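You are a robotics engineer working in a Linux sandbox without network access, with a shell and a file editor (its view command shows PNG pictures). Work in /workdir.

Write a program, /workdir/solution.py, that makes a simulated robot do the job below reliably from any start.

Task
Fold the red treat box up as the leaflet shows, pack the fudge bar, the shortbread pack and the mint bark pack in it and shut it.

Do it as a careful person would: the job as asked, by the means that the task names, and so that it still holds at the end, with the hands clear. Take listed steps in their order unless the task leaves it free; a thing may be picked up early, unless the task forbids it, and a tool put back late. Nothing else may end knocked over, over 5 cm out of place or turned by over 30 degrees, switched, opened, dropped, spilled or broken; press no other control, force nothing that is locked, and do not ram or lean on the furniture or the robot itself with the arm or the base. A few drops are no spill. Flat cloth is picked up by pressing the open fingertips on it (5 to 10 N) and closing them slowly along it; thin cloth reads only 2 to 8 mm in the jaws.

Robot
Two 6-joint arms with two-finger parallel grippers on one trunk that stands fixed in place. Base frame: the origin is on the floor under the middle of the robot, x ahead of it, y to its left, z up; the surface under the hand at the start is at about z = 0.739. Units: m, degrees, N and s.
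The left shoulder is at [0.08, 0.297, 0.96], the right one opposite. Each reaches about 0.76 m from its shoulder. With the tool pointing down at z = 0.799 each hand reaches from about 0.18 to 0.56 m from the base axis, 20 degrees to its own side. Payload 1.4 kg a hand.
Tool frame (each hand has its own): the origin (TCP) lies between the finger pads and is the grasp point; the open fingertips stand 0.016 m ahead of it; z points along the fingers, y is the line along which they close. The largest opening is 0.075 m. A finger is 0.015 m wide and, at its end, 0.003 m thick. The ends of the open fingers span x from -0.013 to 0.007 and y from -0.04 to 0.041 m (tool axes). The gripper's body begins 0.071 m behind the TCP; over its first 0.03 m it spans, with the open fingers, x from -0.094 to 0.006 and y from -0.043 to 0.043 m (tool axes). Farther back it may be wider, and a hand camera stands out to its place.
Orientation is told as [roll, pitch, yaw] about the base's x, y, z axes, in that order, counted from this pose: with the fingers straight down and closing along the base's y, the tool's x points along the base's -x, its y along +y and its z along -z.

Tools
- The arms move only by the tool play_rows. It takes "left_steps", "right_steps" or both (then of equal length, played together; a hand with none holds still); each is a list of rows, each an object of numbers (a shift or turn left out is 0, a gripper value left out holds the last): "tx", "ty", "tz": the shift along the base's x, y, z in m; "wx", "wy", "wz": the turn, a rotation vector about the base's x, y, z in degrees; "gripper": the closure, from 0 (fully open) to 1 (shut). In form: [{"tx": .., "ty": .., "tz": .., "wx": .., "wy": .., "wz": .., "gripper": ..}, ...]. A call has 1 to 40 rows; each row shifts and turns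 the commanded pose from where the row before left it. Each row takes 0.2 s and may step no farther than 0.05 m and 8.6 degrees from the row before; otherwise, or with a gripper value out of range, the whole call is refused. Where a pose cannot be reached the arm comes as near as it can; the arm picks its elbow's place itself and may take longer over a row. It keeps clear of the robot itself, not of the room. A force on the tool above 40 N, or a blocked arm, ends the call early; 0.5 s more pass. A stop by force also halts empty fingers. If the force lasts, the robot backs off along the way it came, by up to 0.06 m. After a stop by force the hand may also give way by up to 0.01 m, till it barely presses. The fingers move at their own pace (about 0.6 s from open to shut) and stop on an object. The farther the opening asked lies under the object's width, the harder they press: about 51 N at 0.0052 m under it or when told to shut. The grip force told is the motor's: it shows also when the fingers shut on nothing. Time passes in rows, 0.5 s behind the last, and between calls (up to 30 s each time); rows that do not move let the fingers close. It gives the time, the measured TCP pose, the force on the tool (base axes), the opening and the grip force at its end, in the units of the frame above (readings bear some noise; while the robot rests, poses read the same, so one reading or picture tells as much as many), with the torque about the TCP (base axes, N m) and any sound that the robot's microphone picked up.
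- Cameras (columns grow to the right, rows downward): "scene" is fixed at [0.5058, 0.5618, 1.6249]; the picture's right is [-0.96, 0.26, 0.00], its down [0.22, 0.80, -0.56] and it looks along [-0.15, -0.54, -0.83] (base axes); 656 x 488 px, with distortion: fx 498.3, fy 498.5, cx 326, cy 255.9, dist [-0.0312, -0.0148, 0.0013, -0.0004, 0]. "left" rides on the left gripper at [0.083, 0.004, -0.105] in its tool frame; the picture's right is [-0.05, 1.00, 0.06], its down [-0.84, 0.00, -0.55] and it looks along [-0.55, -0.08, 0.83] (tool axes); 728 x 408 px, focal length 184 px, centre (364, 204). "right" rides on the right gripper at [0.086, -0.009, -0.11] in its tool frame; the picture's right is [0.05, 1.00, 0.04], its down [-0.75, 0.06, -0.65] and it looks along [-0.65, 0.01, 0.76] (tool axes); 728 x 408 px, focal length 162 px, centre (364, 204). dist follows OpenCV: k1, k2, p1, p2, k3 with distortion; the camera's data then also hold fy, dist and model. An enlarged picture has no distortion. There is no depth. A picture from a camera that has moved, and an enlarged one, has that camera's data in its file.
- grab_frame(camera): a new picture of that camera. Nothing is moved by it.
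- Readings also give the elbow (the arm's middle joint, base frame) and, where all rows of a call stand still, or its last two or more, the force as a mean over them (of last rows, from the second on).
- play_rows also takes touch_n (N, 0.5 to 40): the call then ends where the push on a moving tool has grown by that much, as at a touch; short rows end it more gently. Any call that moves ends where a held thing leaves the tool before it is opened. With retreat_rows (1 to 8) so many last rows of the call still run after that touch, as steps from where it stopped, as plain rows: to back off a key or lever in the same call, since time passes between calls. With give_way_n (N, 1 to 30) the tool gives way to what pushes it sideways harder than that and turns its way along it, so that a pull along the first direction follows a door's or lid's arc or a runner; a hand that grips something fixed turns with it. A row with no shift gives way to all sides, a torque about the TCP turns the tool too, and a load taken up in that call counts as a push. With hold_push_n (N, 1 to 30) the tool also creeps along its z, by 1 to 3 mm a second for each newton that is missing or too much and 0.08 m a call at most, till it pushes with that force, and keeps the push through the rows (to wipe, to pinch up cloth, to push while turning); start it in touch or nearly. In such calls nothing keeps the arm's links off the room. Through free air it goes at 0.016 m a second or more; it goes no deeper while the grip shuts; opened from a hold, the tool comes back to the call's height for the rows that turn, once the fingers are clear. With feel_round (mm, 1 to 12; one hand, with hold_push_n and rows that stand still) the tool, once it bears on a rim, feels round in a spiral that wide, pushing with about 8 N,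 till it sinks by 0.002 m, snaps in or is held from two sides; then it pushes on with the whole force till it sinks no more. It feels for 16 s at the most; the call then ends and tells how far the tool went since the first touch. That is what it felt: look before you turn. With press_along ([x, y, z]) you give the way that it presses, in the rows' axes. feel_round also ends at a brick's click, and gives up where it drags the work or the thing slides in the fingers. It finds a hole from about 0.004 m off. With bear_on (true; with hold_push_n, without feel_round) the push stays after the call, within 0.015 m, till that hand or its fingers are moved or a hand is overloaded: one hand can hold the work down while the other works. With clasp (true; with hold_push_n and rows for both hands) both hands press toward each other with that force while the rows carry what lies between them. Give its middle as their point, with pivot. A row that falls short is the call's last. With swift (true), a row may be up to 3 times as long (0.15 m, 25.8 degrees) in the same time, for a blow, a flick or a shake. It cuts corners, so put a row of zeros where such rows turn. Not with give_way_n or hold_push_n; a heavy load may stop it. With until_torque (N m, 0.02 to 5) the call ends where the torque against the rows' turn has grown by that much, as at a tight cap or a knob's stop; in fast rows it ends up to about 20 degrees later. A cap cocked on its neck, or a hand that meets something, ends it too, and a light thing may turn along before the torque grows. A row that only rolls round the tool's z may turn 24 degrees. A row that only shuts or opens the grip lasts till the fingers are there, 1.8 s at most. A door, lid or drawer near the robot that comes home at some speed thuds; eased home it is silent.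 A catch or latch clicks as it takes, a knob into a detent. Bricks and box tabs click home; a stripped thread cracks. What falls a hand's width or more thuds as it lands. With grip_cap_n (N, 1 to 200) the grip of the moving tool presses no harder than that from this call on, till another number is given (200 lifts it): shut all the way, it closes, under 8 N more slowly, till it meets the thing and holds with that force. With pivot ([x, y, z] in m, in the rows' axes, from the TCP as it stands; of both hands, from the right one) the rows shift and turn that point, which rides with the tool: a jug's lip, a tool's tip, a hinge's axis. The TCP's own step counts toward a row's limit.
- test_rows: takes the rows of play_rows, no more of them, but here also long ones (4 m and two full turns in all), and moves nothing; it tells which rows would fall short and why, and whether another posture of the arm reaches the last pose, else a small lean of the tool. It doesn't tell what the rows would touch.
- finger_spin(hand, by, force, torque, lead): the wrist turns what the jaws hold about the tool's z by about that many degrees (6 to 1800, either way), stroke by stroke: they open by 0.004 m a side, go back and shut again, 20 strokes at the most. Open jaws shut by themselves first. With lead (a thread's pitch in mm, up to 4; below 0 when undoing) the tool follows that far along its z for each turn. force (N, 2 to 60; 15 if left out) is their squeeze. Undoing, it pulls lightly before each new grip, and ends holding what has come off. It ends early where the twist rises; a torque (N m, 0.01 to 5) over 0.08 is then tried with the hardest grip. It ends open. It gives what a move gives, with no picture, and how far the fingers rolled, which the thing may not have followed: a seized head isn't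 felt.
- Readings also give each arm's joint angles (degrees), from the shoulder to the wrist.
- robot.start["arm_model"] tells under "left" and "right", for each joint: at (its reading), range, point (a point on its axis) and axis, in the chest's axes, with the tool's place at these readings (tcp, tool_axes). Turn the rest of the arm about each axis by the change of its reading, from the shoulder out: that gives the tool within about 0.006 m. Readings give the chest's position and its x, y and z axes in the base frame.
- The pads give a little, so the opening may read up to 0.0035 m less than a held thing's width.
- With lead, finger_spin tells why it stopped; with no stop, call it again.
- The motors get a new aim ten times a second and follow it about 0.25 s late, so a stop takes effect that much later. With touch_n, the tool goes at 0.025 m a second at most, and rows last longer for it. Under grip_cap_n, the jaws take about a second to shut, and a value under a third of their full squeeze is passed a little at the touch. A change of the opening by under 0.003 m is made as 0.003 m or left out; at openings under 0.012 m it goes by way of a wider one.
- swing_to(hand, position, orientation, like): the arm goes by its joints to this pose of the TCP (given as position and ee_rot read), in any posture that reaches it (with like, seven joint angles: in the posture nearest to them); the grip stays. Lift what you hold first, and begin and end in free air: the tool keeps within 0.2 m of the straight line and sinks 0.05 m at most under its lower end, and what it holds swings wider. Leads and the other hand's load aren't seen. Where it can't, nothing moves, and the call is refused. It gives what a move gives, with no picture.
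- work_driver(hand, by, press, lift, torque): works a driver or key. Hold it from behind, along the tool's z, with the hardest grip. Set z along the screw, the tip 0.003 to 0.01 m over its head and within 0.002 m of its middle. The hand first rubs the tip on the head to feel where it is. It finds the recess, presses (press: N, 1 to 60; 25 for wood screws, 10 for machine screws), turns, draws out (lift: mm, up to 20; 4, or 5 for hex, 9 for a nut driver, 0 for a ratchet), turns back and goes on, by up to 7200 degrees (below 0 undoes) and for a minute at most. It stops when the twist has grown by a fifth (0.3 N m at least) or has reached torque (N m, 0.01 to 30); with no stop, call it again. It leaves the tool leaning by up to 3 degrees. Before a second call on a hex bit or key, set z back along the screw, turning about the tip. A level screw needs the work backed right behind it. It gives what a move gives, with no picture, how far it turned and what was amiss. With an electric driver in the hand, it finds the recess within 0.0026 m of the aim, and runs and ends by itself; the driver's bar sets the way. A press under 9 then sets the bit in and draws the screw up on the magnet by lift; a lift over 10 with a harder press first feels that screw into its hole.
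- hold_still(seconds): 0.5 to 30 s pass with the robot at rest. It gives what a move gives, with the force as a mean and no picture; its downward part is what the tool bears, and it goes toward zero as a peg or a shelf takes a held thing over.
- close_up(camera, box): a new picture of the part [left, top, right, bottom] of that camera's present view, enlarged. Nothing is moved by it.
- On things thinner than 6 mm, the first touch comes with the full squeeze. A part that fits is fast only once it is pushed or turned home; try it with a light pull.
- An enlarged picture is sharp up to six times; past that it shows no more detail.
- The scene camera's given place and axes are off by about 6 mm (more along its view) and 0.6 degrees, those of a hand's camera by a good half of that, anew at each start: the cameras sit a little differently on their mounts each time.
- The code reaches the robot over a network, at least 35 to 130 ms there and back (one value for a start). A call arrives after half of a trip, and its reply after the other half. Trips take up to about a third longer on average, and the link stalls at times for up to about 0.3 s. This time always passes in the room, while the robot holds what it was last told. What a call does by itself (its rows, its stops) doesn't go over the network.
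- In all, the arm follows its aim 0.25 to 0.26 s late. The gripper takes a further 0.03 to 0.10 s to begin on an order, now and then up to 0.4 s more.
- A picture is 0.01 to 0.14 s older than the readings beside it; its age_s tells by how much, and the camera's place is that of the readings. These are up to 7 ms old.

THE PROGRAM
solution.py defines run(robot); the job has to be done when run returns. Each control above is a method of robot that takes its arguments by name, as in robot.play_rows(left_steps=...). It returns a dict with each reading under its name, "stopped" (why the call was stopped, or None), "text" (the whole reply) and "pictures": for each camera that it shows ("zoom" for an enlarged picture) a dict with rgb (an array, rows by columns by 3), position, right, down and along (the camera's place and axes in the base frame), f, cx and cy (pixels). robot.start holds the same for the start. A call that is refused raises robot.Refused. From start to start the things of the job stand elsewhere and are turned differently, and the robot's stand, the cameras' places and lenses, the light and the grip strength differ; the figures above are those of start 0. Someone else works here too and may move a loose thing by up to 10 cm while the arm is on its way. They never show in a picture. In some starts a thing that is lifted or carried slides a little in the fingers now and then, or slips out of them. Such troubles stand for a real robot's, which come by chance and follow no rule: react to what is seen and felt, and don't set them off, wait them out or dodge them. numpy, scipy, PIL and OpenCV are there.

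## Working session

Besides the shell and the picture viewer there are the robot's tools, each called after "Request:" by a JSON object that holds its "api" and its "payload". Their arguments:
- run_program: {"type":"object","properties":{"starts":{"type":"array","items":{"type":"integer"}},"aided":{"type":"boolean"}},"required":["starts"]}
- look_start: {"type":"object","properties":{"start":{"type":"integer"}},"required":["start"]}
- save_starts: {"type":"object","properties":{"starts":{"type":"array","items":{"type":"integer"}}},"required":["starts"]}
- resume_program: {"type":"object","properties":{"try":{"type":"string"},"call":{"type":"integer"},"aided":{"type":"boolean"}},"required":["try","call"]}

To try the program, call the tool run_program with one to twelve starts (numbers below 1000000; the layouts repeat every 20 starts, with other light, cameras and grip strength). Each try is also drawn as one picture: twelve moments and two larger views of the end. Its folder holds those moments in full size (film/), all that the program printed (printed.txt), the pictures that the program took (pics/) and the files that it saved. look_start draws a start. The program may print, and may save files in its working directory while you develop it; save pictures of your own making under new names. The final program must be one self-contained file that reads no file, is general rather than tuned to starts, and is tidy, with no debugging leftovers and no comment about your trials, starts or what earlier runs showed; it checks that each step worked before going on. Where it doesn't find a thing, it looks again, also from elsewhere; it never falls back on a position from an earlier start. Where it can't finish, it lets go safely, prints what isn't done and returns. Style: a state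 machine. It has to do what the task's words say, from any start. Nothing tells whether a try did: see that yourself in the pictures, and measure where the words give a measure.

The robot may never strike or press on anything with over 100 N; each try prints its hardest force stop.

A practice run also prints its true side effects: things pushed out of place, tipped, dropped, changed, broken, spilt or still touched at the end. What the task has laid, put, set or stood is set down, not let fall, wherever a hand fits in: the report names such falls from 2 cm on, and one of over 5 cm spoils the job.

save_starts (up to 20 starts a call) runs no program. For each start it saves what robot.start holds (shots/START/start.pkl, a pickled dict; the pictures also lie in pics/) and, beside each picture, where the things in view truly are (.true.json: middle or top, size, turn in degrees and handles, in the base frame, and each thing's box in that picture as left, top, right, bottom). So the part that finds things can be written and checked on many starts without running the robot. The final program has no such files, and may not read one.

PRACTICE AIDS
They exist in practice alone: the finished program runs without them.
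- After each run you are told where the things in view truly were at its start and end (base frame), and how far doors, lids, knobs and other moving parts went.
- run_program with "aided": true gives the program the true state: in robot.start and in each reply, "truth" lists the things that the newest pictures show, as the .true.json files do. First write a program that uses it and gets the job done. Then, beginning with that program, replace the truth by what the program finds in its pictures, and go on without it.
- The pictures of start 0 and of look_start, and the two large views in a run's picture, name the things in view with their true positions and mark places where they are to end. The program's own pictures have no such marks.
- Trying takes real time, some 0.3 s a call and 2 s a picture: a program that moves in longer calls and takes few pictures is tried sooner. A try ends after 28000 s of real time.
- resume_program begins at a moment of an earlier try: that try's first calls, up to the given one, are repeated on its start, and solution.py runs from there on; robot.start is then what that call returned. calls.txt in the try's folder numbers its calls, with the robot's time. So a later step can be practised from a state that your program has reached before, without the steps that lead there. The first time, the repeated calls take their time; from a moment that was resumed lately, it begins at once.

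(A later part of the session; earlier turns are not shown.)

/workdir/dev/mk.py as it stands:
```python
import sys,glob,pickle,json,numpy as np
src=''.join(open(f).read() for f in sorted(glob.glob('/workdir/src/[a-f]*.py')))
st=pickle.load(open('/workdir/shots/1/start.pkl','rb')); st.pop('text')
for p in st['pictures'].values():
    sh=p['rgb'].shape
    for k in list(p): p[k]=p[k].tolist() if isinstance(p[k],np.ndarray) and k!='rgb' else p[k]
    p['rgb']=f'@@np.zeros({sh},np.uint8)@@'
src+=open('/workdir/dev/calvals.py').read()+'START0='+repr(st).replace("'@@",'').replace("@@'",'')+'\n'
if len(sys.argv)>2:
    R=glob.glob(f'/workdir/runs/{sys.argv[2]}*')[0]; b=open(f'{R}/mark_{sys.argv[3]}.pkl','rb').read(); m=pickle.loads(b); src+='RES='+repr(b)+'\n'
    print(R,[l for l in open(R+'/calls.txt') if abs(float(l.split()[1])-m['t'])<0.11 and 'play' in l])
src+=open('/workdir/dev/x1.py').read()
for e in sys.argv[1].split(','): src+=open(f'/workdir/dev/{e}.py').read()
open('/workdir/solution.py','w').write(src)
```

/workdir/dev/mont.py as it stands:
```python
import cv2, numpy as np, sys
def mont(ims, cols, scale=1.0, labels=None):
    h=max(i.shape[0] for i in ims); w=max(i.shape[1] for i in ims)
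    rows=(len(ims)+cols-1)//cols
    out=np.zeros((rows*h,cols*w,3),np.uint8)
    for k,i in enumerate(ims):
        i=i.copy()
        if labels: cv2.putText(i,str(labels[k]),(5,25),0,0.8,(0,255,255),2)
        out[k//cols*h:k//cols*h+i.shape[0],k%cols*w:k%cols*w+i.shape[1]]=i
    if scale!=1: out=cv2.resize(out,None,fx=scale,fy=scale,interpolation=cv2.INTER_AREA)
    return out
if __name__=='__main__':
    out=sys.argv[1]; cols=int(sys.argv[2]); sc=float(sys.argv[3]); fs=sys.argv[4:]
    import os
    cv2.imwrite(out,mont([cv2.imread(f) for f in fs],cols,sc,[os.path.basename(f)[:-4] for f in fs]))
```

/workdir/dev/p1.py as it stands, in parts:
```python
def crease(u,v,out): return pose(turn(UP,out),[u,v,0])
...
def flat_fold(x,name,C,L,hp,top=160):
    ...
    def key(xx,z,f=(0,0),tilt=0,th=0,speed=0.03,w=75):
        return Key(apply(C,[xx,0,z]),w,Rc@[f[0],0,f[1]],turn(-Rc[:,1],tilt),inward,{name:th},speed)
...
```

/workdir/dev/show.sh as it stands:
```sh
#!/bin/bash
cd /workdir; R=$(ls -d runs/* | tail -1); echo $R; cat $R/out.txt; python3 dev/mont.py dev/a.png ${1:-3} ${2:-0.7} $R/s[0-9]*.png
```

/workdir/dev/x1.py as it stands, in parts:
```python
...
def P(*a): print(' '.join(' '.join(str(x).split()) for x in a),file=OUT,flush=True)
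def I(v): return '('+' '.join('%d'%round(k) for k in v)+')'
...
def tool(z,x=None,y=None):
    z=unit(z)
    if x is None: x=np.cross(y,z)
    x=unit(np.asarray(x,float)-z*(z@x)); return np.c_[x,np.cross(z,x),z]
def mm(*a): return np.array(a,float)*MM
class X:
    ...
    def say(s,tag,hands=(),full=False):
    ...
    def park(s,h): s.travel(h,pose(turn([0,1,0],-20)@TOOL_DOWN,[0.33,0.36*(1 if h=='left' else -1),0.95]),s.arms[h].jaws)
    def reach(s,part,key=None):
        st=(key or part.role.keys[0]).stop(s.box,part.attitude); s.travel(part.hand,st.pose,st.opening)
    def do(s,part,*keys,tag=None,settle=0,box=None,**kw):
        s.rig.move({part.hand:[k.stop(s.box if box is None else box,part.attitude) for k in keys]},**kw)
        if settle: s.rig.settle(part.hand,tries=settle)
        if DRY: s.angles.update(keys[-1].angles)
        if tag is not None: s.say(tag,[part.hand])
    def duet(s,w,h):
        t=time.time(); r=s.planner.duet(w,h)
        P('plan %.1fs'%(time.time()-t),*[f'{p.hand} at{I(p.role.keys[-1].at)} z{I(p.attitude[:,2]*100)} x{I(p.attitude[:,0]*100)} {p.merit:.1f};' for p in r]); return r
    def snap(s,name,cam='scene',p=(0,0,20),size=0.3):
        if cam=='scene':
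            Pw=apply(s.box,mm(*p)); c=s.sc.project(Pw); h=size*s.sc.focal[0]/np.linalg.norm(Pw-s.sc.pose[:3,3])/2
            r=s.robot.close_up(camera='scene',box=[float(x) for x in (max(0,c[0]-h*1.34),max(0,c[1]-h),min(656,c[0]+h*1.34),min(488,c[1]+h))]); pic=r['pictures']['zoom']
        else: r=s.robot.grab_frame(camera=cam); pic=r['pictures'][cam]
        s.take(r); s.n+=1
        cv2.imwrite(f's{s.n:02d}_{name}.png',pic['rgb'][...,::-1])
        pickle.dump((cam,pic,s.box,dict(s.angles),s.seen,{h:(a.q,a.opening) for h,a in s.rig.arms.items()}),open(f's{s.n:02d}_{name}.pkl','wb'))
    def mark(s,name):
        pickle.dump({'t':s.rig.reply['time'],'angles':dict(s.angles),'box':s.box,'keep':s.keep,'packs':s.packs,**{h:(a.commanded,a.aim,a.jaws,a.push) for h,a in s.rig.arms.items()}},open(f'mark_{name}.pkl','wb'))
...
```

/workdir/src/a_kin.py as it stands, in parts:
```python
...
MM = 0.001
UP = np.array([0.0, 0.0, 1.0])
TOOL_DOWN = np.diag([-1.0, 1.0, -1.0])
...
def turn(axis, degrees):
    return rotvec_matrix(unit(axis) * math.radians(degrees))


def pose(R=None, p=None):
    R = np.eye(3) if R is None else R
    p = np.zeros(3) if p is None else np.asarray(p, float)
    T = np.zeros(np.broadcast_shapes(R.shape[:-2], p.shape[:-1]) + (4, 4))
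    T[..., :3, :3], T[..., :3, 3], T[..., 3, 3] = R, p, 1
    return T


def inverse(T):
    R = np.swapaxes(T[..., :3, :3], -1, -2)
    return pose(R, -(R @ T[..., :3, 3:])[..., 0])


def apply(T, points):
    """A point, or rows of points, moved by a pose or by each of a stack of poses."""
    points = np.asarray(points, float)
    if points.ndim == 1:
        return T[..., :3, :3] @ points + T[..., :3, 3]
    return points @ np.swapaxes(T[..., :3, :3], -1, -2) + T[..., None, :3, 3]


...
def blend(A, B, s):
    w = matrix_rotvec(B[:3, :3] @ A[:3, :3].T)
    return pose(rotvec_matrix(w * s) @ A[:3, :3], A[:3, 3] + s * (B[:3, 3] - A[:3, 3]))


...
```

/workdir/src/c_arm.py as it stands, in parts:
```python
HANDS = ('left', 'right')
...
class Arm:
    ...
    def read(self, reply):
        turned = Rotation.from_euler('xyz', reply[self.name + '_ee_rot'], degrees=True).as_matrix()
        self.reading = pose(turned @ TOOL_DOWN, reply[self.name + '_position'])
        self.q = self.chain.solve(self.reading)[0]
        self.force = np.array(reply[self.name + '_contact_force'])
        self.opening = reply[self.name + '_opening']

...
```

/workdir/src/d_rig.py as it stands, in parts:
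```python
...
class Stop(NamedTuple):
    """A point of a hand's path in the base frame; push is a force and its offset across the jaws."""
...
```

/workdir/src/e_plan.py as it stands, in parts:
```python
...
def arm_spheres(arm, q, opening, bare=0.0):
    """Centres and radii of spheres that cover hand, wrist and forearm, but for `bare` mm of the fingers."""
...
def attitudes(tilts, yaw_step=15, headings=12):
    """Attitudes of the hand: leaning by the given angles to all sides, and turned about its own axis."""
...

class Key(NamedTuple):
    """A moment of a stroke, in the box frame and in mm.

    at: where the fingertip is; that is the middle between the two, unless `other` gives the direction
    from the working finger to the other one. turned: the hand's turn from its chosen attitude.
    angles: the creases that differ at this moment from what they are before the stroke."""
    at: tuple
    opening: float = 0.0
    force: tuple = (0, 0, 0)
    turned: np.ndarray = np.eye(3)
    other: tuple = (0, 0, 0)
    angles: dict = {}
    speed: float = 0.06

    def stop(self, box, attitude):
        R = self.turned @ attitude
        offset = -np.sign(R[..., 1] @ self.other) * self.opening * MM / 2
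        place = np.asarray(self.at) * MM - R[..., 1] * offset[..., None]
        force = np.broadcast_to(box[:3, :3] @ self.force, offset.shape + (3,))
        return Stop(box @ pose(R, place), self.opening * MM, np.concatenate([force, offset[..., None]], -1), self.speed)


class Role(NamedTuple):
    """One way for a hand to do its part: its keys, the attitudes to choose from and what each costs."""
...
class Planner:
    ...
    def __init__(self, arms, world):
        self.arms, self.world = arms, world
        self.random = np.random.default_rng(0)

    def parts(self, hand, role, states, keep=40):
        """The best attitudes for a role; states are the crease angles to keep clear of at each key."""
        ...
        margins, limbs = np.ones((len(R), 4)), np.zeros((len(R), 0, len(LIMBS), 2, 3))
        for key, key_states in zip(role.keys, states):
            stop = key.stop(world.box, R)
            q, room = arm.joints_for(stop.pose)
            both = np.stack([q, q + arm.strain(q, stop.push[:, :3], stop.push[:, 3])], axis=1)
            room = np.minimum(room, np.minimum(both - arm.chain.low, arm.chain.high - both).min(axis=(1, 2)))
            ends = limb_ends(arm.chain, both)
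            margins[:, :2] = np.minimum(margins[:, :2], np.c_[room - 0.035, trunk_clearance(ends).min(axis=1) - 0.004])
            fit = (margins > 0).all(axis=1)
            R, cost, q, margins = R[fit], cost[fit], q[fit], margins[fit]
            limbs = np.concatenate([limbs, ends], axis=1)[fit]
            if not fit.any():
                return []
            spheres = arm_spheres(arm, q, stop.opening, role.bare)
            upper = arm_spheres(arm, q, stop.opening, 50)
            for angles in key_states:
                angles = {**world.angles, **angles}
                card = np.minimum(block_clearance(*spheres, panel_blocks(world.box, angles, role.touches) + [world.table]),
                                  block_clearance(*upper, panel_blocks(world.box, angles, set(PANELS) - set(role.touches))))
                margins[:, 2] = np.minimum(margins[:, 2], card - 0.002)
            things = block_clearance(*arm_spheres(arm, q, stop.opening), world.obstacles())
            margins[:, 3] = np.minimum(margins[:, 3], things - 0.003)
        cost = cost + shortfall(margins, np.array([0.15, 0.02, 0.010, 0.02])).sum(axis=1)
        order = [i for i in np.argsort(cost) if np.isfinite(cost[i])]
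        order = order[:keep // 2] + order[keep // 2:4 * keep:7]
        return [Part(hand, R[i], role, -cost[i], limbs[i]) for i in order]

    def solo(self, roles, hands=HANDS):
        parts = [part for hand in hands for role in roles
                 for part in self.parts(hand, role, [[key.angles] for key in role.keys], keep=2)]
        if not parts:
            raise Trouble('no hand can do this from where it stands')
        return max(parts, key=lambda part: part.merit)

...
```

View /workdir/start0/pics/000_scene.png

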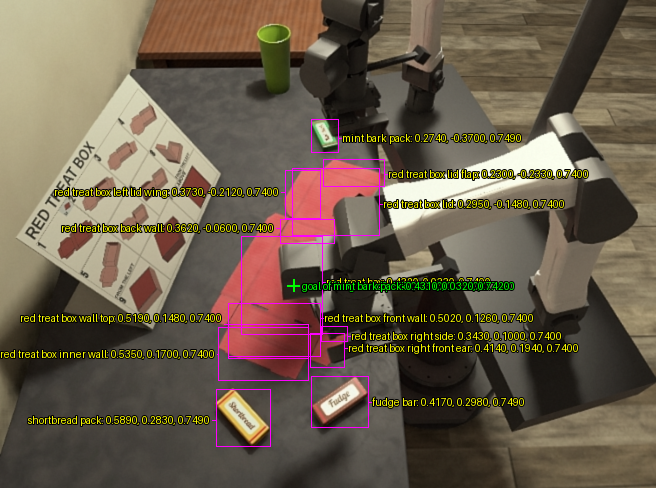

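```bash
cd /workdir; python3 - <<'E'
import re
s=open('src/e_plan.py').read()
s=s.replace("""            fit = (margins > 0).all(axis=1)
""","""            fit = (margins > 0).all(axis=1)
            if not fit.any(): self.why.append((hand, I(key.at), (margins > 0).sum(0), (margins[np.argmax((margins * [0.15, 1, 1, 1]).min(1))] * [57, 1e3, 1e3, 1e3]).round()))  # DEV
""")
s=s.replace("""        order = [i for i in np.argsort(cost) if np.isfinite(cost[i])]
""","""        order = [i for i in np.argsort(cost) if np.isfinite(cost[i])]
        if not order: self.why.append((hand, I(key.at), (margins > 0).sum(0), (margins[np.argmax((margins * [0.15, 1, 1, 1]).min(1))] * [57, 1e3, 1e3, 1e3]).round()))  # DEV
""")
s=s.replace("""        self.random = np.random.default_rng(0)
""","""        self.random = np.random.default_rng(0)
        self.why = []  # DEV
""")
open('src/e_plan.py','w').write(s)
s=open('dev/x1.py').read()
s=s.replace("""        t=time.time(); r=s.planner.duet(w,h)
""","""        t=time.time(); s.planner.why=[]
        try: r=s.planner.duet(w,h) if h else [s.planner.solo(w,hands)]
        except Trouble:
            for y in s.planner.why[:12]: P('plan why',*y)
            raise
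""").replace("def duet(s,w,h):","def duet(s,w,h=None,hands=HANDS):")
open('dev/x1.py','w').write(s)
E
python3 dev/mk.py p1,e10; python3 dev/dry.py 2>&1 | tail -22
```

```text
plan 0.6s left at(-100 -35 75) z(0 28 -96) x(0 -96 -28) -3.0; right at(0 70 2) z(-25 -43 -87) x(87 -50 0) -0.4;
Traceback (most recent call last):
  File "/workdir/dev/dry.py", line 26, in <module>
    try: G['run'](r_); print('dry ok')
         ~~~~~~~~^^^^
  File "/workdir/solution.py", line 795, in run
    flat_fold(x,'side+',crease(86.5,-35,0),49,[(u,v,0) for u in (0,-40) for v in (40,70)])
    ~~~~~~~~~^^^^^^^^^^^^^^^^^^^^^^^^^^^^^^^^^^^^^^^^^^^^^^^^^^^^^^^^^^^^^^^^^^^^^^^^^^^^^
  File "/workdir/solution.py", line 781, in flat_fold
    work,hd=x.duet([Role([down[0],down[-1],scoop[-1],sweep[3],sweep[5],sweep[-1],back[-1]],R,np.tile([0,1,1,3,3],2),(name,))],holds(hp))
            ~~~~~~^^^^^^^^^^^^^^^^^^^^^^^^^^^^^^^^^^^^^^^^^^^^^^^^^^^^^^^^^^^^^^^^^^^^^^^^^^^^^^^^^^^^^^^^^^^^^^^^^^^^^^^^^^^^^^^^^^^^^^
  File "/workdir/solution.py", line 744, in duet
    try: r=s.planner.duet(w,h) if h else [s.planner.solo(w,hands)]
           ~~~~~~~~~~~~~~^^^^^
  File "/workdir/solution.py", line 642, in duet
    raise Trouble('the hands cannot both reach their places')
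Trouble: the hands cannot both reach their places
```

```bash
cd /workdir; cat > dev/e10.py <<'E'

def run(robot):
    x=X(robot); x.say('start')
    for h in HANDS: x.park(h)
    flat_fold(x,'side-',crease(-86.5,-35,180),49,[(u,v,0) for u in (0,50) for v in (40,70)])
    x.mark('far')
    flat_fold(x,'side+',crease(86.5,-55,0),49,[(u,v,0) for u in (0,-40,30) for v in (60,82)])
    x.snap('end'); x.mark('near')
E
python3 dev/mk.py p1,e10; python3 dev/dry.py 2>&1 | tail -5
```

```text
call 29 room 43.4 deg arms 114 trunk 1
call 30 room 42.5 deg arms 109 trunk -0
dry ok
plan 0.6s left at(-100 -35 75) z(0 28 -96) x(0 -96 -28) -3.0; right at(0 70 2) z(-25 -43 -87) x(87 -50 0) -0.4;
plan 1.5s left at(100 -55 75) z(0 14 -99) x(0 -99 -14) -5.0; right at(30 82 2) z(0 -67 -74) x(100 0 0) -6.2;
```

Request:
{"api": "run_program", "payload": {"starts": [1], "aided": true}}

```text
start 1: the program ran to its end; ended at 92 s after 47 calls; force stops 0; side effects: none; picture: runs/023_start1/film.png
truly, at the start (base frame, m): red treat box middle [0.365, 0.037, 0.74], turned -179.0 degrees; fudge bar middle [0.206, 0.441, 0.749], turned -117.0 degrees; red treat box inside top [0.365, 0.035, 0.742], turned -179.0 degrees; shortbread pack middle [0.525, 0.138, 0.748], turned -92.0 degrees; mint bark pack middle [0.586, -0.322, 0.748], turned 9.0 degrees; red treat box wall top middle [0.363, 0.181, 0.74], turned to -0.0 degrees (shut 90.0, open 0.0); red treat box front wall middle [0.363, 0.153, 0.74], turned to -0.0 degrees (shut 90.0, open 0.0); red treat box inner wall middle [0.362, 0.208, 0.74], turned to 0.0 degrees (shut 90.0, open 0.0); red treat box right front ear middle [0.252, 0.153, 0.74], turned to -0.0 degrees (shut 90.0, open 0.0); red treat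 box left front ear middle [0.474, 0.156, 0.74], turned to -0.0 degrees (shut 90.0, open 0.0); red treat box right back ear middle [0.255, -0.081, 0.74], turned to 0.0 degrees (shut 90.0, open 0.0); red treat box right side middle [0.253, 0.035, 0.74], turned to 0.0 degrees (shut 90.0, open 0.0); red treat box back wall middle [0.366, -0.08, 0.74], turned to -0.0 degrees (shut 90.0, open 0.0); red treat box left side middle [0.476, 0.038, 0.74], turned to 0.0 degrees (shut 90.0, open 0.0); red treat box right lid wing middle [0.267, -0.195, 0.74], turned to 0.0 degrees (shut 90.0, open 0.0); red treat box lid middle [0.368, -0.191, 0.74], turned to 0.0 degrees (shut 90.0, open 0.0)
truly, at the end (base frame, m): red treat box middle [0.37, 0.04, 0.74], turned -180.0 degrees; fudge bar middle [0.206, 0.441, 0.749], turned -117.0 degrees; red treat box inside top [0.37, 0.039, 0.742], turned -180.0 degrees; shortbread pack middle [0.526, 0.138, 0.748], turned -91.0 degrees; mint bark pack middle [0.586, -0.322, 0.748], turned 9.0 degrees; red treat box lid flap middle [0.372, -0.293, 0.74], turned to 0.0 degrees (shut 90.0, open 0.0); red treat box inner wall middle [0.368, 0.212, 0.74], turned to -0.0 degrees (shut 90.0, open 0.0); red treat box wall top middle [0.369, 0.185, 0.74], turned to -0.0 degrees (shut 90.0, open 0.0); red treat box right lid wing middle [0.27, -0.191, 0.74], turned to 0.0 degrees (shut 90.0, open 0.0); red treat box lid middle [0.371, -0.187, 0.74], turned to -0.1 degrees (shut 90.0, open 0.0); red treat box front wall middle [0.369, 0.157, 0.74], turned to 0.0 degrees (shut 90.0, open 0.0); red treat box right front ear middle [0.258, 0.157, 0.741], turned to -0.0 degrees (shut 90.0, open 0.0); red treat box left lid wing middle [0.472, -0.189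, 0.74], turned to 0.0 degrees (shut 90.0, open 0.0); red treat box left front ear middle [0.48, 0.159, 0.74], turned to 0.0 degrees (shut 90.0, open 0.0); red treat box back wall middle [0.37, -0.076, 0.74], turned to 0.1 degrees (shut 90.0, open 0.0); red treat box right back ear middle [0.259, -0.076, 0.741], turned to 0.2 degrees (shut 90.0, open 0.0)
truly, parts that move: red treat box wall top turns from 90 (shut) to 0 (open) degrees: -0 at the start, -0 to -0 on the way, -0 at the end; red treat box front wall turns from 90 (shut) to 0 (open) degrees: -0 at the start, -0 to -0 on the way, 0 at the end; red treat box inner wall turns from 90 (shut) to 0 (open) degrees: 0 at the start, 0 to 0 on the way, -0 at the end; red treat box right front ear turns from 90 (shut) to 0 (open) degrees: -0 at the start, -0 to -0 on the way, -0 at the end; red treat box left front ear turns from 90 (shut) to 0 (open) degrees: -0 at the start, -0 to -0 on the way, 0 at the end; red treat box right back ear turns from 90 (shut) to 0 (open) degrees: 0 at the start, 0 to 0.2 on the way, 0.2 at the end; red treat box right side turns from 90 (shut) to 0 (open) degrees: 0 at the start, 0 to 1.1 on the way, 0.8 at the end; red treat box back wall turns from 90 (shut) to 0 (open) degrees: -0 at the start, -0 to 0.1 on the way, 0.1 at the end
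```

```bash
cd /workdir; dev/show.sh 3 0.6
```

```text
runs/023_start1
start box(365 37 -179)
plan 0.5s left at(-100 -35 75) z(0 28 -96) x(0 -96 -28) -3.0; right at(50 70 2) z(-13 -22 -97) x(51 -85 13) -0.1;
hold R(60 78 -4) e(10 8 -6) F(2 0 29) box(365 37 -179)
edge L(-96 -32 1) e(1 3 0) F(-11 -1 8) box(365 37 -179)
scoop10 L(-94 -32 4) e(4 3 -2) F(-13 -2 4) box(365 37 -179) side-=6
scoop22 L(-79 -28 6) e(16 7 -5) F(-9 0 6) box(365 37 -179) side-=0
scoop35 L(-78 -28 11) e(13 7 -5) F(-8 -2 8) box(365 37 -179)
again L(-107 -35 3) e(-1 0 1) F(9 -4 2) box(365 37 -179)
sweep30 L(-95 -32 4) e(-3 3 -7) F(-13 2 -1) box(365 37 -179) side-=5
sweep70 L(-39 -36 8) e(31 -6 -21) F(-7 2 -3) box(361 40 -177) side-=0
sweep110 L(-12 -37 16) e(26 -2 -15) F(-6 3 -2) box(361 40 -177)
sweep145 L(2 -42 7) e(22 -7 -13) F(5 -4 2) box(361 40 -177)
top L(1 -42 5) e(17 -7 -9) F(7 -4 4) box(361 40 -177)
top12N L(2 -41 4) e(17 -6 -10) F(3 -1 9) box(361 40 -177)
free L(-62 -32 72) e(1 3 -3) F(2 0 -3) box(361 40 -177)
plan 0.9s left at(100 -55 75) z(0 28 -96) x(0 -96 -28) -9.6; right at(0 82 2) z(-13 -22 -97) x(87 -50 0) -0.1;
hold R(9 87 -2) e(8 5 -4) F(2 2 27) box(362 41 -177)
edge L(92 -64 3) e(-7 -10 2) F(7 -1 3) box(363 41 -177)
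scoop10 L(54 -53 21) e(-53 -2 15) F(1 -2 2) box(370 40 -180)
scoop22 L(37 -56 20) e(-58 -2 9) F(6 -3 1) box(370 40 -180)
scoop35 L(38 -60 15) e(-54 -5 -1) F(5 -3 1) box(370 40 -180)
again L(109 -58 3) e(4 -3 0) F(-4 2 -1) box(369 40 -180)
sweep30 L(56 -53 22) e(-35 2 11) F(4 -2 0) box(369 40 -180)
sweep70 L(46 -58 29) e(-19 -3 0) F(6 -2 2) box(369 40 -180)
sweep110 L(19 -59 33) e(-19 -4 2) F(6 -2 1) box(369 40 -180)
sweep145 L(12 -60 18) e(-8 -5 -2) F(0 1 2) box(370 40 -180)
top L(15 -63 8) e(0 -8 -6) F(-5 2 -2) box(370 40 -180)
top12N L(18 -64 3) e(2 -9 -11) F(0 0 4) box(370 40 -180)
free L(61 -58 73) e(-2 -3 -2) F(1 0 -5) box(370 40 -180)
```

```bash
cd /workdir; cat dev/e9.py; cat runs/022_start1/out.txt | cut -c1-170; cat runs/017_start1/out.txt | cut -c1-150
```

```text
def run(robot):
    x=X(robot); x.say('start',[]); B=x.B.copy()
    h='left'; R=tool([0,0,-1],x=[0.7,-1,0]); v=-45
    Rr=tool([0,-0.8,-1],x=[1,0,0])
    a=x.rig.arms[h]; T=a.tip_pose(a.aim)
    x.go(h,T@pose(None,[0,0,-0.07]),x.at((-130,v,70),R),grip_cap_n=200)
    x.go(h,x.at((-120,v,30),R),opening=0,tag='out')
    x.swing('right',x.at((0,55,90),Rr),opening=0)
    x.go('right',x.at((0,55,15),Rr)); x.go('right',x.at((0,55,3),Rr),speed=0.02)
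    x.go('right',x.at((0,55,3),Rr),push=(-5,0,-25),tag='press')
    def on(th,r=38):
        c,s=math.cos(th/57.3),math.sin(th/57.3)
        return x.at((-86.5-r*c-5*s,v,r*s-1.5*c),R),np.array([s,0,c])
    for top in (140,155,170,178):
        for th in (90,110,125,140,155,170,178):
            if th>top: break
            T,n=on(th); x.go(h,T,speed=0.03,push=n*(6+th*0.08)*(th>top-32),tag=f'th{th}' if th>=top-15 or top==140 else None)
        x.snap('down','left')
        x.go(h,on(140,40)[0],on(110,40)[0],x.at((-115,v,36),R),speed=0.04,tag='free')
    x.snap('end',p=(-60,0,30),size=0.25)
start t=0.0 box [365. 37.] -179.1 tilt 0 
above t=11.9 L [-104.8 -10.7 6.2] e [-0.4 -0.6 -1.2] F [-2.8 2.6 -2.9] o75.0/0N r [-0.1 -0.1 0.3] box [365. 37.] -179.2 tilt 0 
pinch t=16.4 L [-101.4 -10.1 -5.5] e [ 0.8 0.4 -4.5] F [-0.9 -1.8 23.5] o60.3/9N r [-0.7 0. -0.2] box [366. 37.] -179.4 tilt 0 
up12 t=18.3 L [-98.5 -10. 2. ] e [ 0.9 0.5 -5.2] F [-7.1 0.1 24.3] o58.1/6N r [ 1.4 -0.7 -0.4] box [366. 37.] -179.4 tilt 0 side-=19
up28 t=19.8 L [-93.6 -10.1 8.3] e [ 1.9 0.4 -6.1] F [-3.2 -1.6 26.1] o56.1/9N r [ 1.4 -1.5 -1.1] box [366. 37.] -179.4 tilt 0 side-=38
open t=21.4 L [-107.9 -11.7 18.7] e [-4.9 -1.2 0.3] F [ 4.3 -5.2 6.5] o73.7/0N r [0.1 1. 0.1] box [366. 37.] -179.4 tilt 0 side-=13
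above t=26.8 L [-104.8 -11.2 5.6] e [ 2.7 -0.7 -1.4] F [-8.4 7.3 -0.2] o73.9/0N r [-0.3 -0.4 0. ] box [366. 36.] -179.4 tilt 0 side-=13
set t=28.7 L [-102.7 -13. -1.8] e [ 4.8 -2.5 -2.8] F [ 4.9 -4.1 14.4] o73.9/0N r [-0.4 -1.1 0.1] box [366. 36.] -179.4 tilt 0 side-=13
0w60 t=29.7 L [-99.2 -10.5 -1.4] e [ 1.3 -0.1 -2.4] F [-7.2 4.9 13.4] o67.1/10N r [ 0.3 -0.8 -0.1] box [366. 36.] -179.4 tilt 0 side-=15
15w55 t=31.0 L [-97.3 -10.2 7. ] e [ 0.3 0.1 -1.1] F [-4.6 0.9 16. ] o62.0/8N r [ 1. -1. -0.3] box [365. 36.] -179.3 tilt 0 side-=36
30w44 t=32.2 L [-100.9 -9.7 11.7] e [-4.9 1.9 -0.3] F [-4.9 0.4 15.6] o49.5/4N r [ 1.8 -0.2 -0.6] box [359. 35.] -179.1 tilt 0 side-=45
35w26 t=33.4 L [-102.9 -8.7 13.3] e [-12. 3.2 4.9] F [-5.2 0.6 14.3] o44.2/13N r [ 2. 1.9 -0.4] box [356. 34.] -178.8 tilt 0 side-=47
40w12 t=34.5 L [-99.9 -8.8 13.6] e [-15.1 3.2 8.8] F [-1.9 -4.1 20.6] o44.2/13N r [ 1.6 2.7 -0.6] box [356. 34.] -178.8 tilt 0 side-=53
open t=36.5 L [-115.8 -11.1 26.2] e [-5.8 0.8 1.4] F [ 0.3 -0.6 0.8] o73.9/0N r [0.7 1.5 0.3] box [355. 33.] -178.7 tilt 0 side-=22
above t=39.4 L [-82.5 -10.7 23.4] e [-0.1 -0.1 -1. ] F [-0.2 -2.1 -3.8] o74.4/0N r [-0.3 -0.2 -0.3] box [350. 32.] -178.1 tilt 0 side-=22
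set t=41.5 L [-78.3 -11.2 16. ] e [ 4.1 -0.5 -2.4] F [-0.1 1.2 18.9] o73.7/0N r [ 0.2 -1.2 -0.4] box [350. 32.] -178.1 tilt 0 side-=22
35w55 t=42.7 L [-67.2 -9.6 14.9] e [ 3.7 1.6 -1.9] F [-0.8 0.4 17. ] o54.8/0N r [ 0.8 -1.2 -0.6] box [351. 31.] -178.2 tilt 0 side-=22
40w40 t=43.8 L [-60. -9.2 11.4] e [ 2.6 2.2 -2.4] F [ 2. -2.3 22.5] o39.2/0N r [ 1. -0.4 -0.4] box [352. 31.] -178.3 tilt 0 side-=22
45w28 t=44.8 L [-54.1 -9.5 8.4] e [ 1.8 2.9 -2.5] F [ 1.9 -0.7 20.7] o26.8/0N r [ 1.6 0.1 -0.3] box [353. 31.] -178.4 tilt 0 side-=22
48w20 t=46.2 L [-52.2 -8.7 6.3] e [ 0.3 3.9 -2.1] F [ 2.2 -1.9 20.4] o19.6/0N r [ 1.5 0.7 -0.5] box [354. 30.] -178.4 tilt 0 side-=22
50w14 t=47.5 L [-50. -8.1 4.9] e [-0.5 4.7 -1.5] F [ 2.2 -0.9 20.1] o15.4/0N r [ 1.9 1. -0.6] box [354. 30.] -178.5 tilt 0 side-=22
50w8 t=48.9 L [-47.6 -8.3 1.6] e [-0.7 5.1 -2.4] F [ 2.1 -0.3 19.9] o6.8/0N r [ 2.1 1.1 -0.6] box [355. 30.] -178.6 tilt 0 side-=22
open t=50.9 L [-71.3 -11.6 30.6] e [-3.1 1.9 1.2] F [-0.1 -0.8 0.7] o73.3/0N r [1.2 1. 0. ] box [355. 30.] -178.6 tilt 0 side-=22
free t=53.1 L [-100.9 -4.8 74.1] e [-15. 8.5 4.1] F [ 7.9 -6.7 1.1] o73.7/0N r [2.1 3.9 0.2] box [355. 30.] -178.6 tilt 0 side-=22
start t=0.0 box [361. 35.] -179.1 tilt 0 side-=24?
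press t=33.3 L [-106.3 -22.4 -5. ] e [ 9.7 -0.8 -5.5] F [-5.3 4.4 25.4] o65.6/0N r [-0.2 -2.5 -0.3] box [356. 33.] -178.8 tilt 0 side-=24
pinch t=34.9 L [-99.4 -20.7 -4.8] e [10.5 0.9 -5.3] F [-5.1 3.1 24.4] o54.8/10N r [ 0.4 -2.7 -0.3] box [356. 33.] -178.8 tilt 0 side-=25
up15 t=37.1 L [-97.1 -20.7 1.6] e [12.4 0.9 -6. ] F [-3.2 2.3 27.5] o51.7/11N r [ 1. -3.3 -0.4] box [356. 33.] -178.8 tilt 0 side-=44
up30 t=38.7 L [-93.8 -20.6 4.6] e [11.5 1. -8.9] F [ 0.5 -0.6 29.1] o46.6/8N r [ 1.3 -3.5 -0.6] box [356. 33.] -178.8 tilt 0 side-=61
up45 t=40.4 L [-94.6 -20.3 5.2] e [ 5.7 1.6 -11.8] F [ 5.9 -4.9 34.8] o40.7/10N r [ 1.6 -1.5 -0.7] box [355. 32.] -178.8 tilt 0 side-=74
up55 t=42.3 L [-92.6 -19.4 8.3] e [ 2.7 2.6 -8.9] F [ 5.9 -3. 31.5] o40.0/13N r [ 1.8 1.1 -1.2] box [355. 32.] -178.8 tilt 0 side-=87
open t=44.3 L [-108.4 -15.1 31. ] e [-4.7 7.4 1.8] F [0.6 0.3 0.2] o69.5/0N r [ 1.9 0.9 -0.6] box [355. 32.] -178.7 tilt 0 side-=44
press t=49.9 L [-106. -21.6 -3.6] e [ 4.1 -1.5 -4.1] F [ 1.1 -1.7 25.6] o69.7/0N r [-0. -1.5 0.1] box [356. 32.] -178.8 tilt 0 side-=42
pinch t=52.5 L [-86.3 -22. -4.1] e [ 9.8 -1.9 -4.6] F [-2.9 1.9 23.8] o33.9/2N r [ 0.2 -2.7 0.3] box [356. 32.] -178.8 tilt 0 side-=63
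up10 t=54.1 L [-76. -22.1 -2.8] e [17.8 -2. -6.2] F [-3.3 3. 26.3] o14.5/11N r [ 0.4 -4.4 0.2] box [356. 32.] -178.8 tilt 0 side-=96
up20 t=56.1 L [-73.9 -21.4 -2.2] e [10. -1.4 -5.2] F [-1.3 -0.6 28.4] o13.2/11N r [ 1. -3.1 -0. ] box [356. 32.] -178.8 tilt 0 side-=110
up30 t=58.0 L [-78.3 -20.6 -4.5] e [ 7.7 -0.1 -8.3] F [ 2.3 -3. 28.3] o2.2/40N r [ 1.4 -1.6 -0.1] box [353. 30.] -178.2 tilt 0 side-=120
open t=60.0 L [-97.3 -21.3 8.9] e [-3.1 -0.8 0.3] F [ 4.4 -4. 8.3] o32.3/0N r [0.4 0.3 0.4] box [353. 30.] -178.2 tilt 0 side-=82
clamp t=63.6 L [-98.5 -18.7 6.3] e [-0.7 1.6 0.3] F [ 4.7 -3. 3.8] o18.7/1N r [0.1 0.1 0.1] box [342. 28.] -177.3 tilt 0 side-=66
over40 t=66.5 L [-88.8 -19.8 4.6] e [ 6.6 0.1 -0. ] F [-0.3 0.5 12. ] o9.7/21N r [-0.5 -3.4 -1.1] box [340. 32.] -179.1 tilt 0 side-=114
free t=68.9 L [-103.5 -22.3 6.6] e [-4.5 1.1 0.6] F [ 8.9 -6.8 1.7] o60.1/0N r [0.2 1.1 0.2] box [340. 29.] -179.4 tilt 0 side-=63
clamp t=72.2 L [-98.7 -21.8 2.9] e [ 0.6 -0.4 -3.1] F [ 2.4 -1.9 2.3] o21.6/0N r [-0.1 -0.2 0.1] box [328. 26.] -178.6 tilt 0 side-=64
over50 t=75.7 L [-89.8 -22.2 7. ] e [4.2 2.3 3.2] F [ 1.3 0.3 16. ] o15.2/26N r [-1.3 -3.1 -1.5] box [327. 27.] 178.9 tilt 0 side-=118
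free t=78.6 L [-106. -25. 7.] e [-8.3 2.2 1. ] F [ 7.5 -5.3 1.6] o60.3/0N r [0.7 2.1 0.5] box [329. 22.] 180.0 tilt 0 side-=65
clamp t=81.9 L [-98. -20.6 5.8] e [-1.1 0.8 -0.2] F [ 1.4 -1.5 1.6] o21.6/0N r [-0.1 0. 0. ] box [319. 20.] -179.5 tilt 0 side-=65
over60 t=85.7 L [-89.9 -23. 9.7] e [-0.2 5.6 6.7] F [ 1. 1.3 11.7] o19.4/20N r [-0.9 -0.4 -1.1] box [319. 17.] 177.7 tilt 0 side-=124
free t=88.5 L [-103.9 -26.5 7.3] e [-10.8 3.4 1.3] F [ 6.8 -5.5 1. ] o59.6/0N r [0.7 2.5 0.6] box [321. 16.] 177.6 tilt 0 side-=68
```

```bash
cd /workdir; python3 - <<'E'
s=open('src/e_plan.py').read()
s=s.replace("""    speed: float = 0.06

    def stop""","""    speed: float = 0.06
    grips: bool = False

    def stop""")
s=s.replace("""        return Stop(box @ pose(R, place), self.opening * MM, np.concatenate([force, offset[..., None]], -1), self.speed)""",
"""        return Stop(box @ pose(R, place), 0.0 if self.grips else self.opening * MM,
                    np.concatenate([force, offset[..., None]], -1), self.speed)""")
s=s.replace("arm_spheres(arm, q, stop.opening","arm_spheres(arm, q, key.opening * MM")
s=s.replace('''class Key(NamedTuple):''','''def overhang(R, direction):
    """By how many degrees the leading edge of the shut fingers leans toward a level direction."""
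    edges = R @ np.array([(x, y, -27) for x in (-24, 0) for y in (-3.7, 3.7)]).T
    return np.degrees(np.arctan2(np.asarray(direction) @ edges, UP @ edges)).max(axis=-1)


class Key(NamedTuple):''')
open('src/e_plan.py','w').write(s)
E
cat > dev/p1.py <<'E'

def crease(u,v,out): return pose(turn(UP,out),[u,v,0])
def cs(a): return math.cos(math.radians(a)),math.sin(math.radians(a))
HOLD=attitudes((0,15,30,42))
def holds(points,force=22):
    return [Role([Key((u,v,75)),Key((u,v,10)),Key((u,v,2),force=(0,0,-force),speed=0.02)],HOLD,c+3*(1+HOLD[:,2,2])) for u,v,c in points]
def hold(x,part):
    k=part.role.keys; x.reach(part); x.do(part,k[1],k[2]._replace(force=(0,0,-3)),k[2],tag='hold')
def unhold(x,part):
    k=part.role.keys; x.do(part,k[2]._replace(force=(0,0,0)),k[1],k[0])
def pinch(x,name,C,L,top=42,cap=10):
    Rc=C[:3,:3]; out=Rc[:,0]; d=67-L
    def key(z,f=(0,0),tilt=-3.5,th=0,speed=0.03,w=75,grips=False):
        return Key(apply(C,[-d,0,z]),w,Rc@[f[0],0,f[1]],turn(-Rc[:,1],tilt),out,{name:th},speed,grips)
    def strut(a):
        v=np.array([d+L*cs(a)[0]+1.5*cs(a)[1],L*cs(a)[1]-1.5*cs(a)[0]-1.5])
        return key(1.5,(-3,-25),math.degrees(math.atan2(v[1],v[0])),a,w=np.linalg.norm(v),grips=True)
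    down=[key(70),key(9,speed=0.08),key(1.5,(0,-3),speed=0.02),key(1.5,(-3,-25))]
    up=[strut(a) for a in (0,top/2,top)]
    free=[up[-1]._replace(opening=75,grips=False,angles={name:15}),up[-1]._replace(opening=75,grips=False,force=(0,0,0),angles={name:15}),key(70,tilt=10,th=15,speed=0.08)]
    R=np.array([turn(Rc[:,0],l)@tool([0,0,-1],y=sg*out) for sg in (1,-1) for l in (0,-8,8,-16,16)])
    work,=x.duet([Role([down[0],down[-1],up[-1],free[-1]],R,np.tile([0,2,2,8,8],2),(name,))])
    x.reach(work); x.do(work,down[1],settle=2); x.do(work,*down[2:]); x.do(work,up[0],grip_cap_n=cap,rest=1,tag='pinch')
    x.do(work,*up[1:],tag='up'); x.do(work,*free,tag='free',grip_cap_n=200); x.park(work.hand)
PUSH=attitudes((0,12,24,36))
def sweep(x,name,C,L,hp,tops=(160,),r=38):
    Rc=C[:3,:3]; inward=-Rc[:,0]; a0=x.angles[name]
    def key(xx,z,f=(0,0),th=a0,speed=0.04):
        return Key(apply(C,[xx,0,z]),0,Rc@[f[0],0,f[1]],angles={name:th},speed=speed)
    down=[key(L+14,70),key(L+14,max(L*cs(a0)[1]-16,0),speed=0.06)]
    edge=[key(L*cs(a)[0]+3,max(L*cs(a)[1]-14,0),(-5*cs(a)[0]-2,-3*cs(a)[1]),a) for a in (14,30,50,70) if a>a0-10]
    def face(a,f=4): return key(r*cs(a)[0]+4*cs(a)[1],r*cs(a)[1]-1.5*cs(a)[0],(-f*cs(a)[1],f*cs(a)[0]),a)
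    back=[key(r*cs(135)[0]+8,r+4,th=110),key(16,r+4,th=85,speed=0.05),key(16,75,th=85,speed=0.08)]
    o=overhang(PUSH,inward); ok=o<10
    work,hd=x.duet([Role([down[0],edge[0],face(90),face(130),face(tops[-1]),back[-1]],PUSH[ok],(np.abs(o+10)*0.05)[ok],(name,))],holds(hp))
    hold(x,hd); x.reach(work); x.do(work,down[1],settle=1,tag='down'); x.do(work,*edge[:2],tag='edge'); x.do(work,*edge[2:],tag='edge')
    for top in tops:
        x.do(work,*[face(a) for a in (90,110,130,145) if a<top],face(top,6),tag=f'top{top}')
        if top==tops[-1]: x.snap(name,work.hand)
        x.do(work,*back[:2],tag='free')
    x.do(work,back[2]); x.park(work.hand); unhold(x,hd); x.park(hd.hand); x.say('parked')
E
cat > dev/e10.py <<'E'

def run(robot):
    x=X(robot); x.say('start')
    for h in HANDS: x.park(h)
    pinch(x,'side-',crease(-86.5,-20,180),49)
    pinch(x,'side+',crease(86.5,-20,0),49)
    x.mark('pinched')
    sweep(x,'side-',crease(-86.5,-45,180),49,[(u,v,0) for u in (0,50) for v in (50,80)],(150,165))
    sweep(x,'side+',crease(86.5,-45,0),49,[(u,v,0) for u in (0,-40,30) for v in (50,80)],(160,))
    x.snap('end'); x.mark('sides')
E
python3 dev/mk.py p1,e10; python3 dev/dry.py 2>&1 | tail -8
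```

```text
    work,=x.duet([Role([down[0],down[-1],up[-1],free[-1]],R,np.tile([0,2,2,8,8],2),(name,))])
          ~~~~~~^^^^^^^^^^^^^^^^^^^^^^^^^^^^^^^^^^^^^^^^^^^^^^^^^^^^^^^^^^^^^^^^^^^^^^^^^^^^^
  File "/workdir/solution.py", line 752, in duet
    try: r=s.planner.duet(w,h) if h else [s.planner.solo(w,hands)]
                                          ~~~~~~~~~~~~~~^^^^^^^^^
  File "/workdir/solution.py", line 621, in solo
    raise Trouble('no hand can do this from where it stands')
Trouble: no hand can do this from where it stands
```

```bash
cd /workdir; python3 dev/dry.py 2>&1 | grep -E '^plan|^call|^Trouble|^dry|Error'
```

```text
plan 0.0s left at(-68 -20 70) z(0 0 -100) x(0 -100 0) -0.0;
plan why left (68 -20 2) [5 0 5 5] [ 26. -19. 76. 329.]
plan why right (68 -20 2) [5 0 5 5] [ 6. -16. 76. 330.]
Trouble: no hand can do this from where it stands
```

```bash
cd /workdir; cat >> dev/p1.py <<'E'
FLAT=np.array([turn(UP,yaw)@turn([0,1,0],l)@TOOL_DOWN for l in (0,15,-15,30,-30) for yaw in range(0,360,15)])
def drag(x,goal,at=(0,70),force=14):
    D=inverse(x.box)@pose(turn(UP,goal[2]),[goal[0],goal[1],x.box[2,3]]); B=x.box.copy()
    def key(s,z,f=0,speed=0.06):
        T=blend(np.eye(4),D,s); return Key(apply(T,mm(*at,z))/MM,60,(0,0,-f),T[:3,:3],speed=speed)
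    k=[key(0,70),key(0,10),key(0,1.5,3,0.02),key(0,1.5,force),key(0.5,1.5,force),key(1,1.5,force),key(1,1.5),key(1,70)]
    work,=x.duet([Role(k,FLAT,8*(1+FLAT[:,2,2]))])
    x.reach(work); x.do(work,*k[1:4],box=B,tag='press'); x.do(work,*k[4:6],box=B,tag='dragged'); x.do(work,*k[6:],box=B,tag='free'); x.park(work.hand)
E
cat > dev/e10.py <<'E'

def run(robot):
    x=X(robot); x.say('start')
    for h in HANDS: x.park(h)
    drag(x,(0.36,-0.03,-165))
    drag(x,(0.395,-0.07,-180))
    pinch(x,'side-',crease(-86.5,-20,180),49)
    pinch(x,'side+',crease(86.5,-20,0),49)
    x.mark('pinched')
    sweep(x,'side-',crease(-86.5,-45,180),49,[(u,v,0) for u in (0,50) for v in (50,80)],(150,165))
    sweep(x,'side+',crease(86.5,-45,0),49,[(u,v,0) for u in (0,-40,30) for v in (50,80)],(160,))
    x.snap('end'); x.mark('sides')
E
cat > dev/go.sh <<'E'
#!/bin/bash
cd /workdir; python3 dev/mk.py "$@"; python3 dev/dry.py 2>&1 | grep -E '^plan|^call|^Trouble|^dry|Error|line .* in run' | cut -c1-200
E
chmod +x dev/go.sh
sed -i "s/x.do(work,\*k\[6:\],box=B,tag='free'); x.park(work.hand)/x.do(work,*k[6:],box=B,tag='free')\n    if DRY: x.box=B@D; x.robot.start['truth'].clear()\n    x.park(work.hand)/" dev/p1.py; dev/go.sh p1,e10
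```

```text
call 49 room 40.3 deg arms 71 trunk -7
call 50 room 41.5 deg arms 72 trunk -1
dry ok
plan 0.1s left at(-11 135 70) z(0 0 -100) x(87 50 0) -0.0;
plan 0.1s right at(-5 115 70) z(0 0 -100) x(71 -71 0) -0.0;
plan 0.0s right at(-68 -20 70) z(0 -28 -96) x(0 96 -28) -8.0;
plan 0.0s right at(68 -20 70) z(0 0 -100) x(0 100 0) -3.2;
plan 1.0s right at(-102 -45 75) z(0 -41 -91) x(26 -88 39) -1.9; left at(50 50 2) z(-13 22 -97) x(-27 -95 -18) -0.1;
plan 1.4s left at(102 -45 75) z(0 59 -81) x(0 -81 -59) -6.8; right at(0 80 2) z(0 0 -100) x(97 -26 0) -0.0;
```

```bash
cd /workdir; python3 dev/mont.py dev/a.png 5 0.55 $(for k in $(seq 0 19); do ls shots/$k/pics/*scene.png; done)
```

```text
(no output)
```

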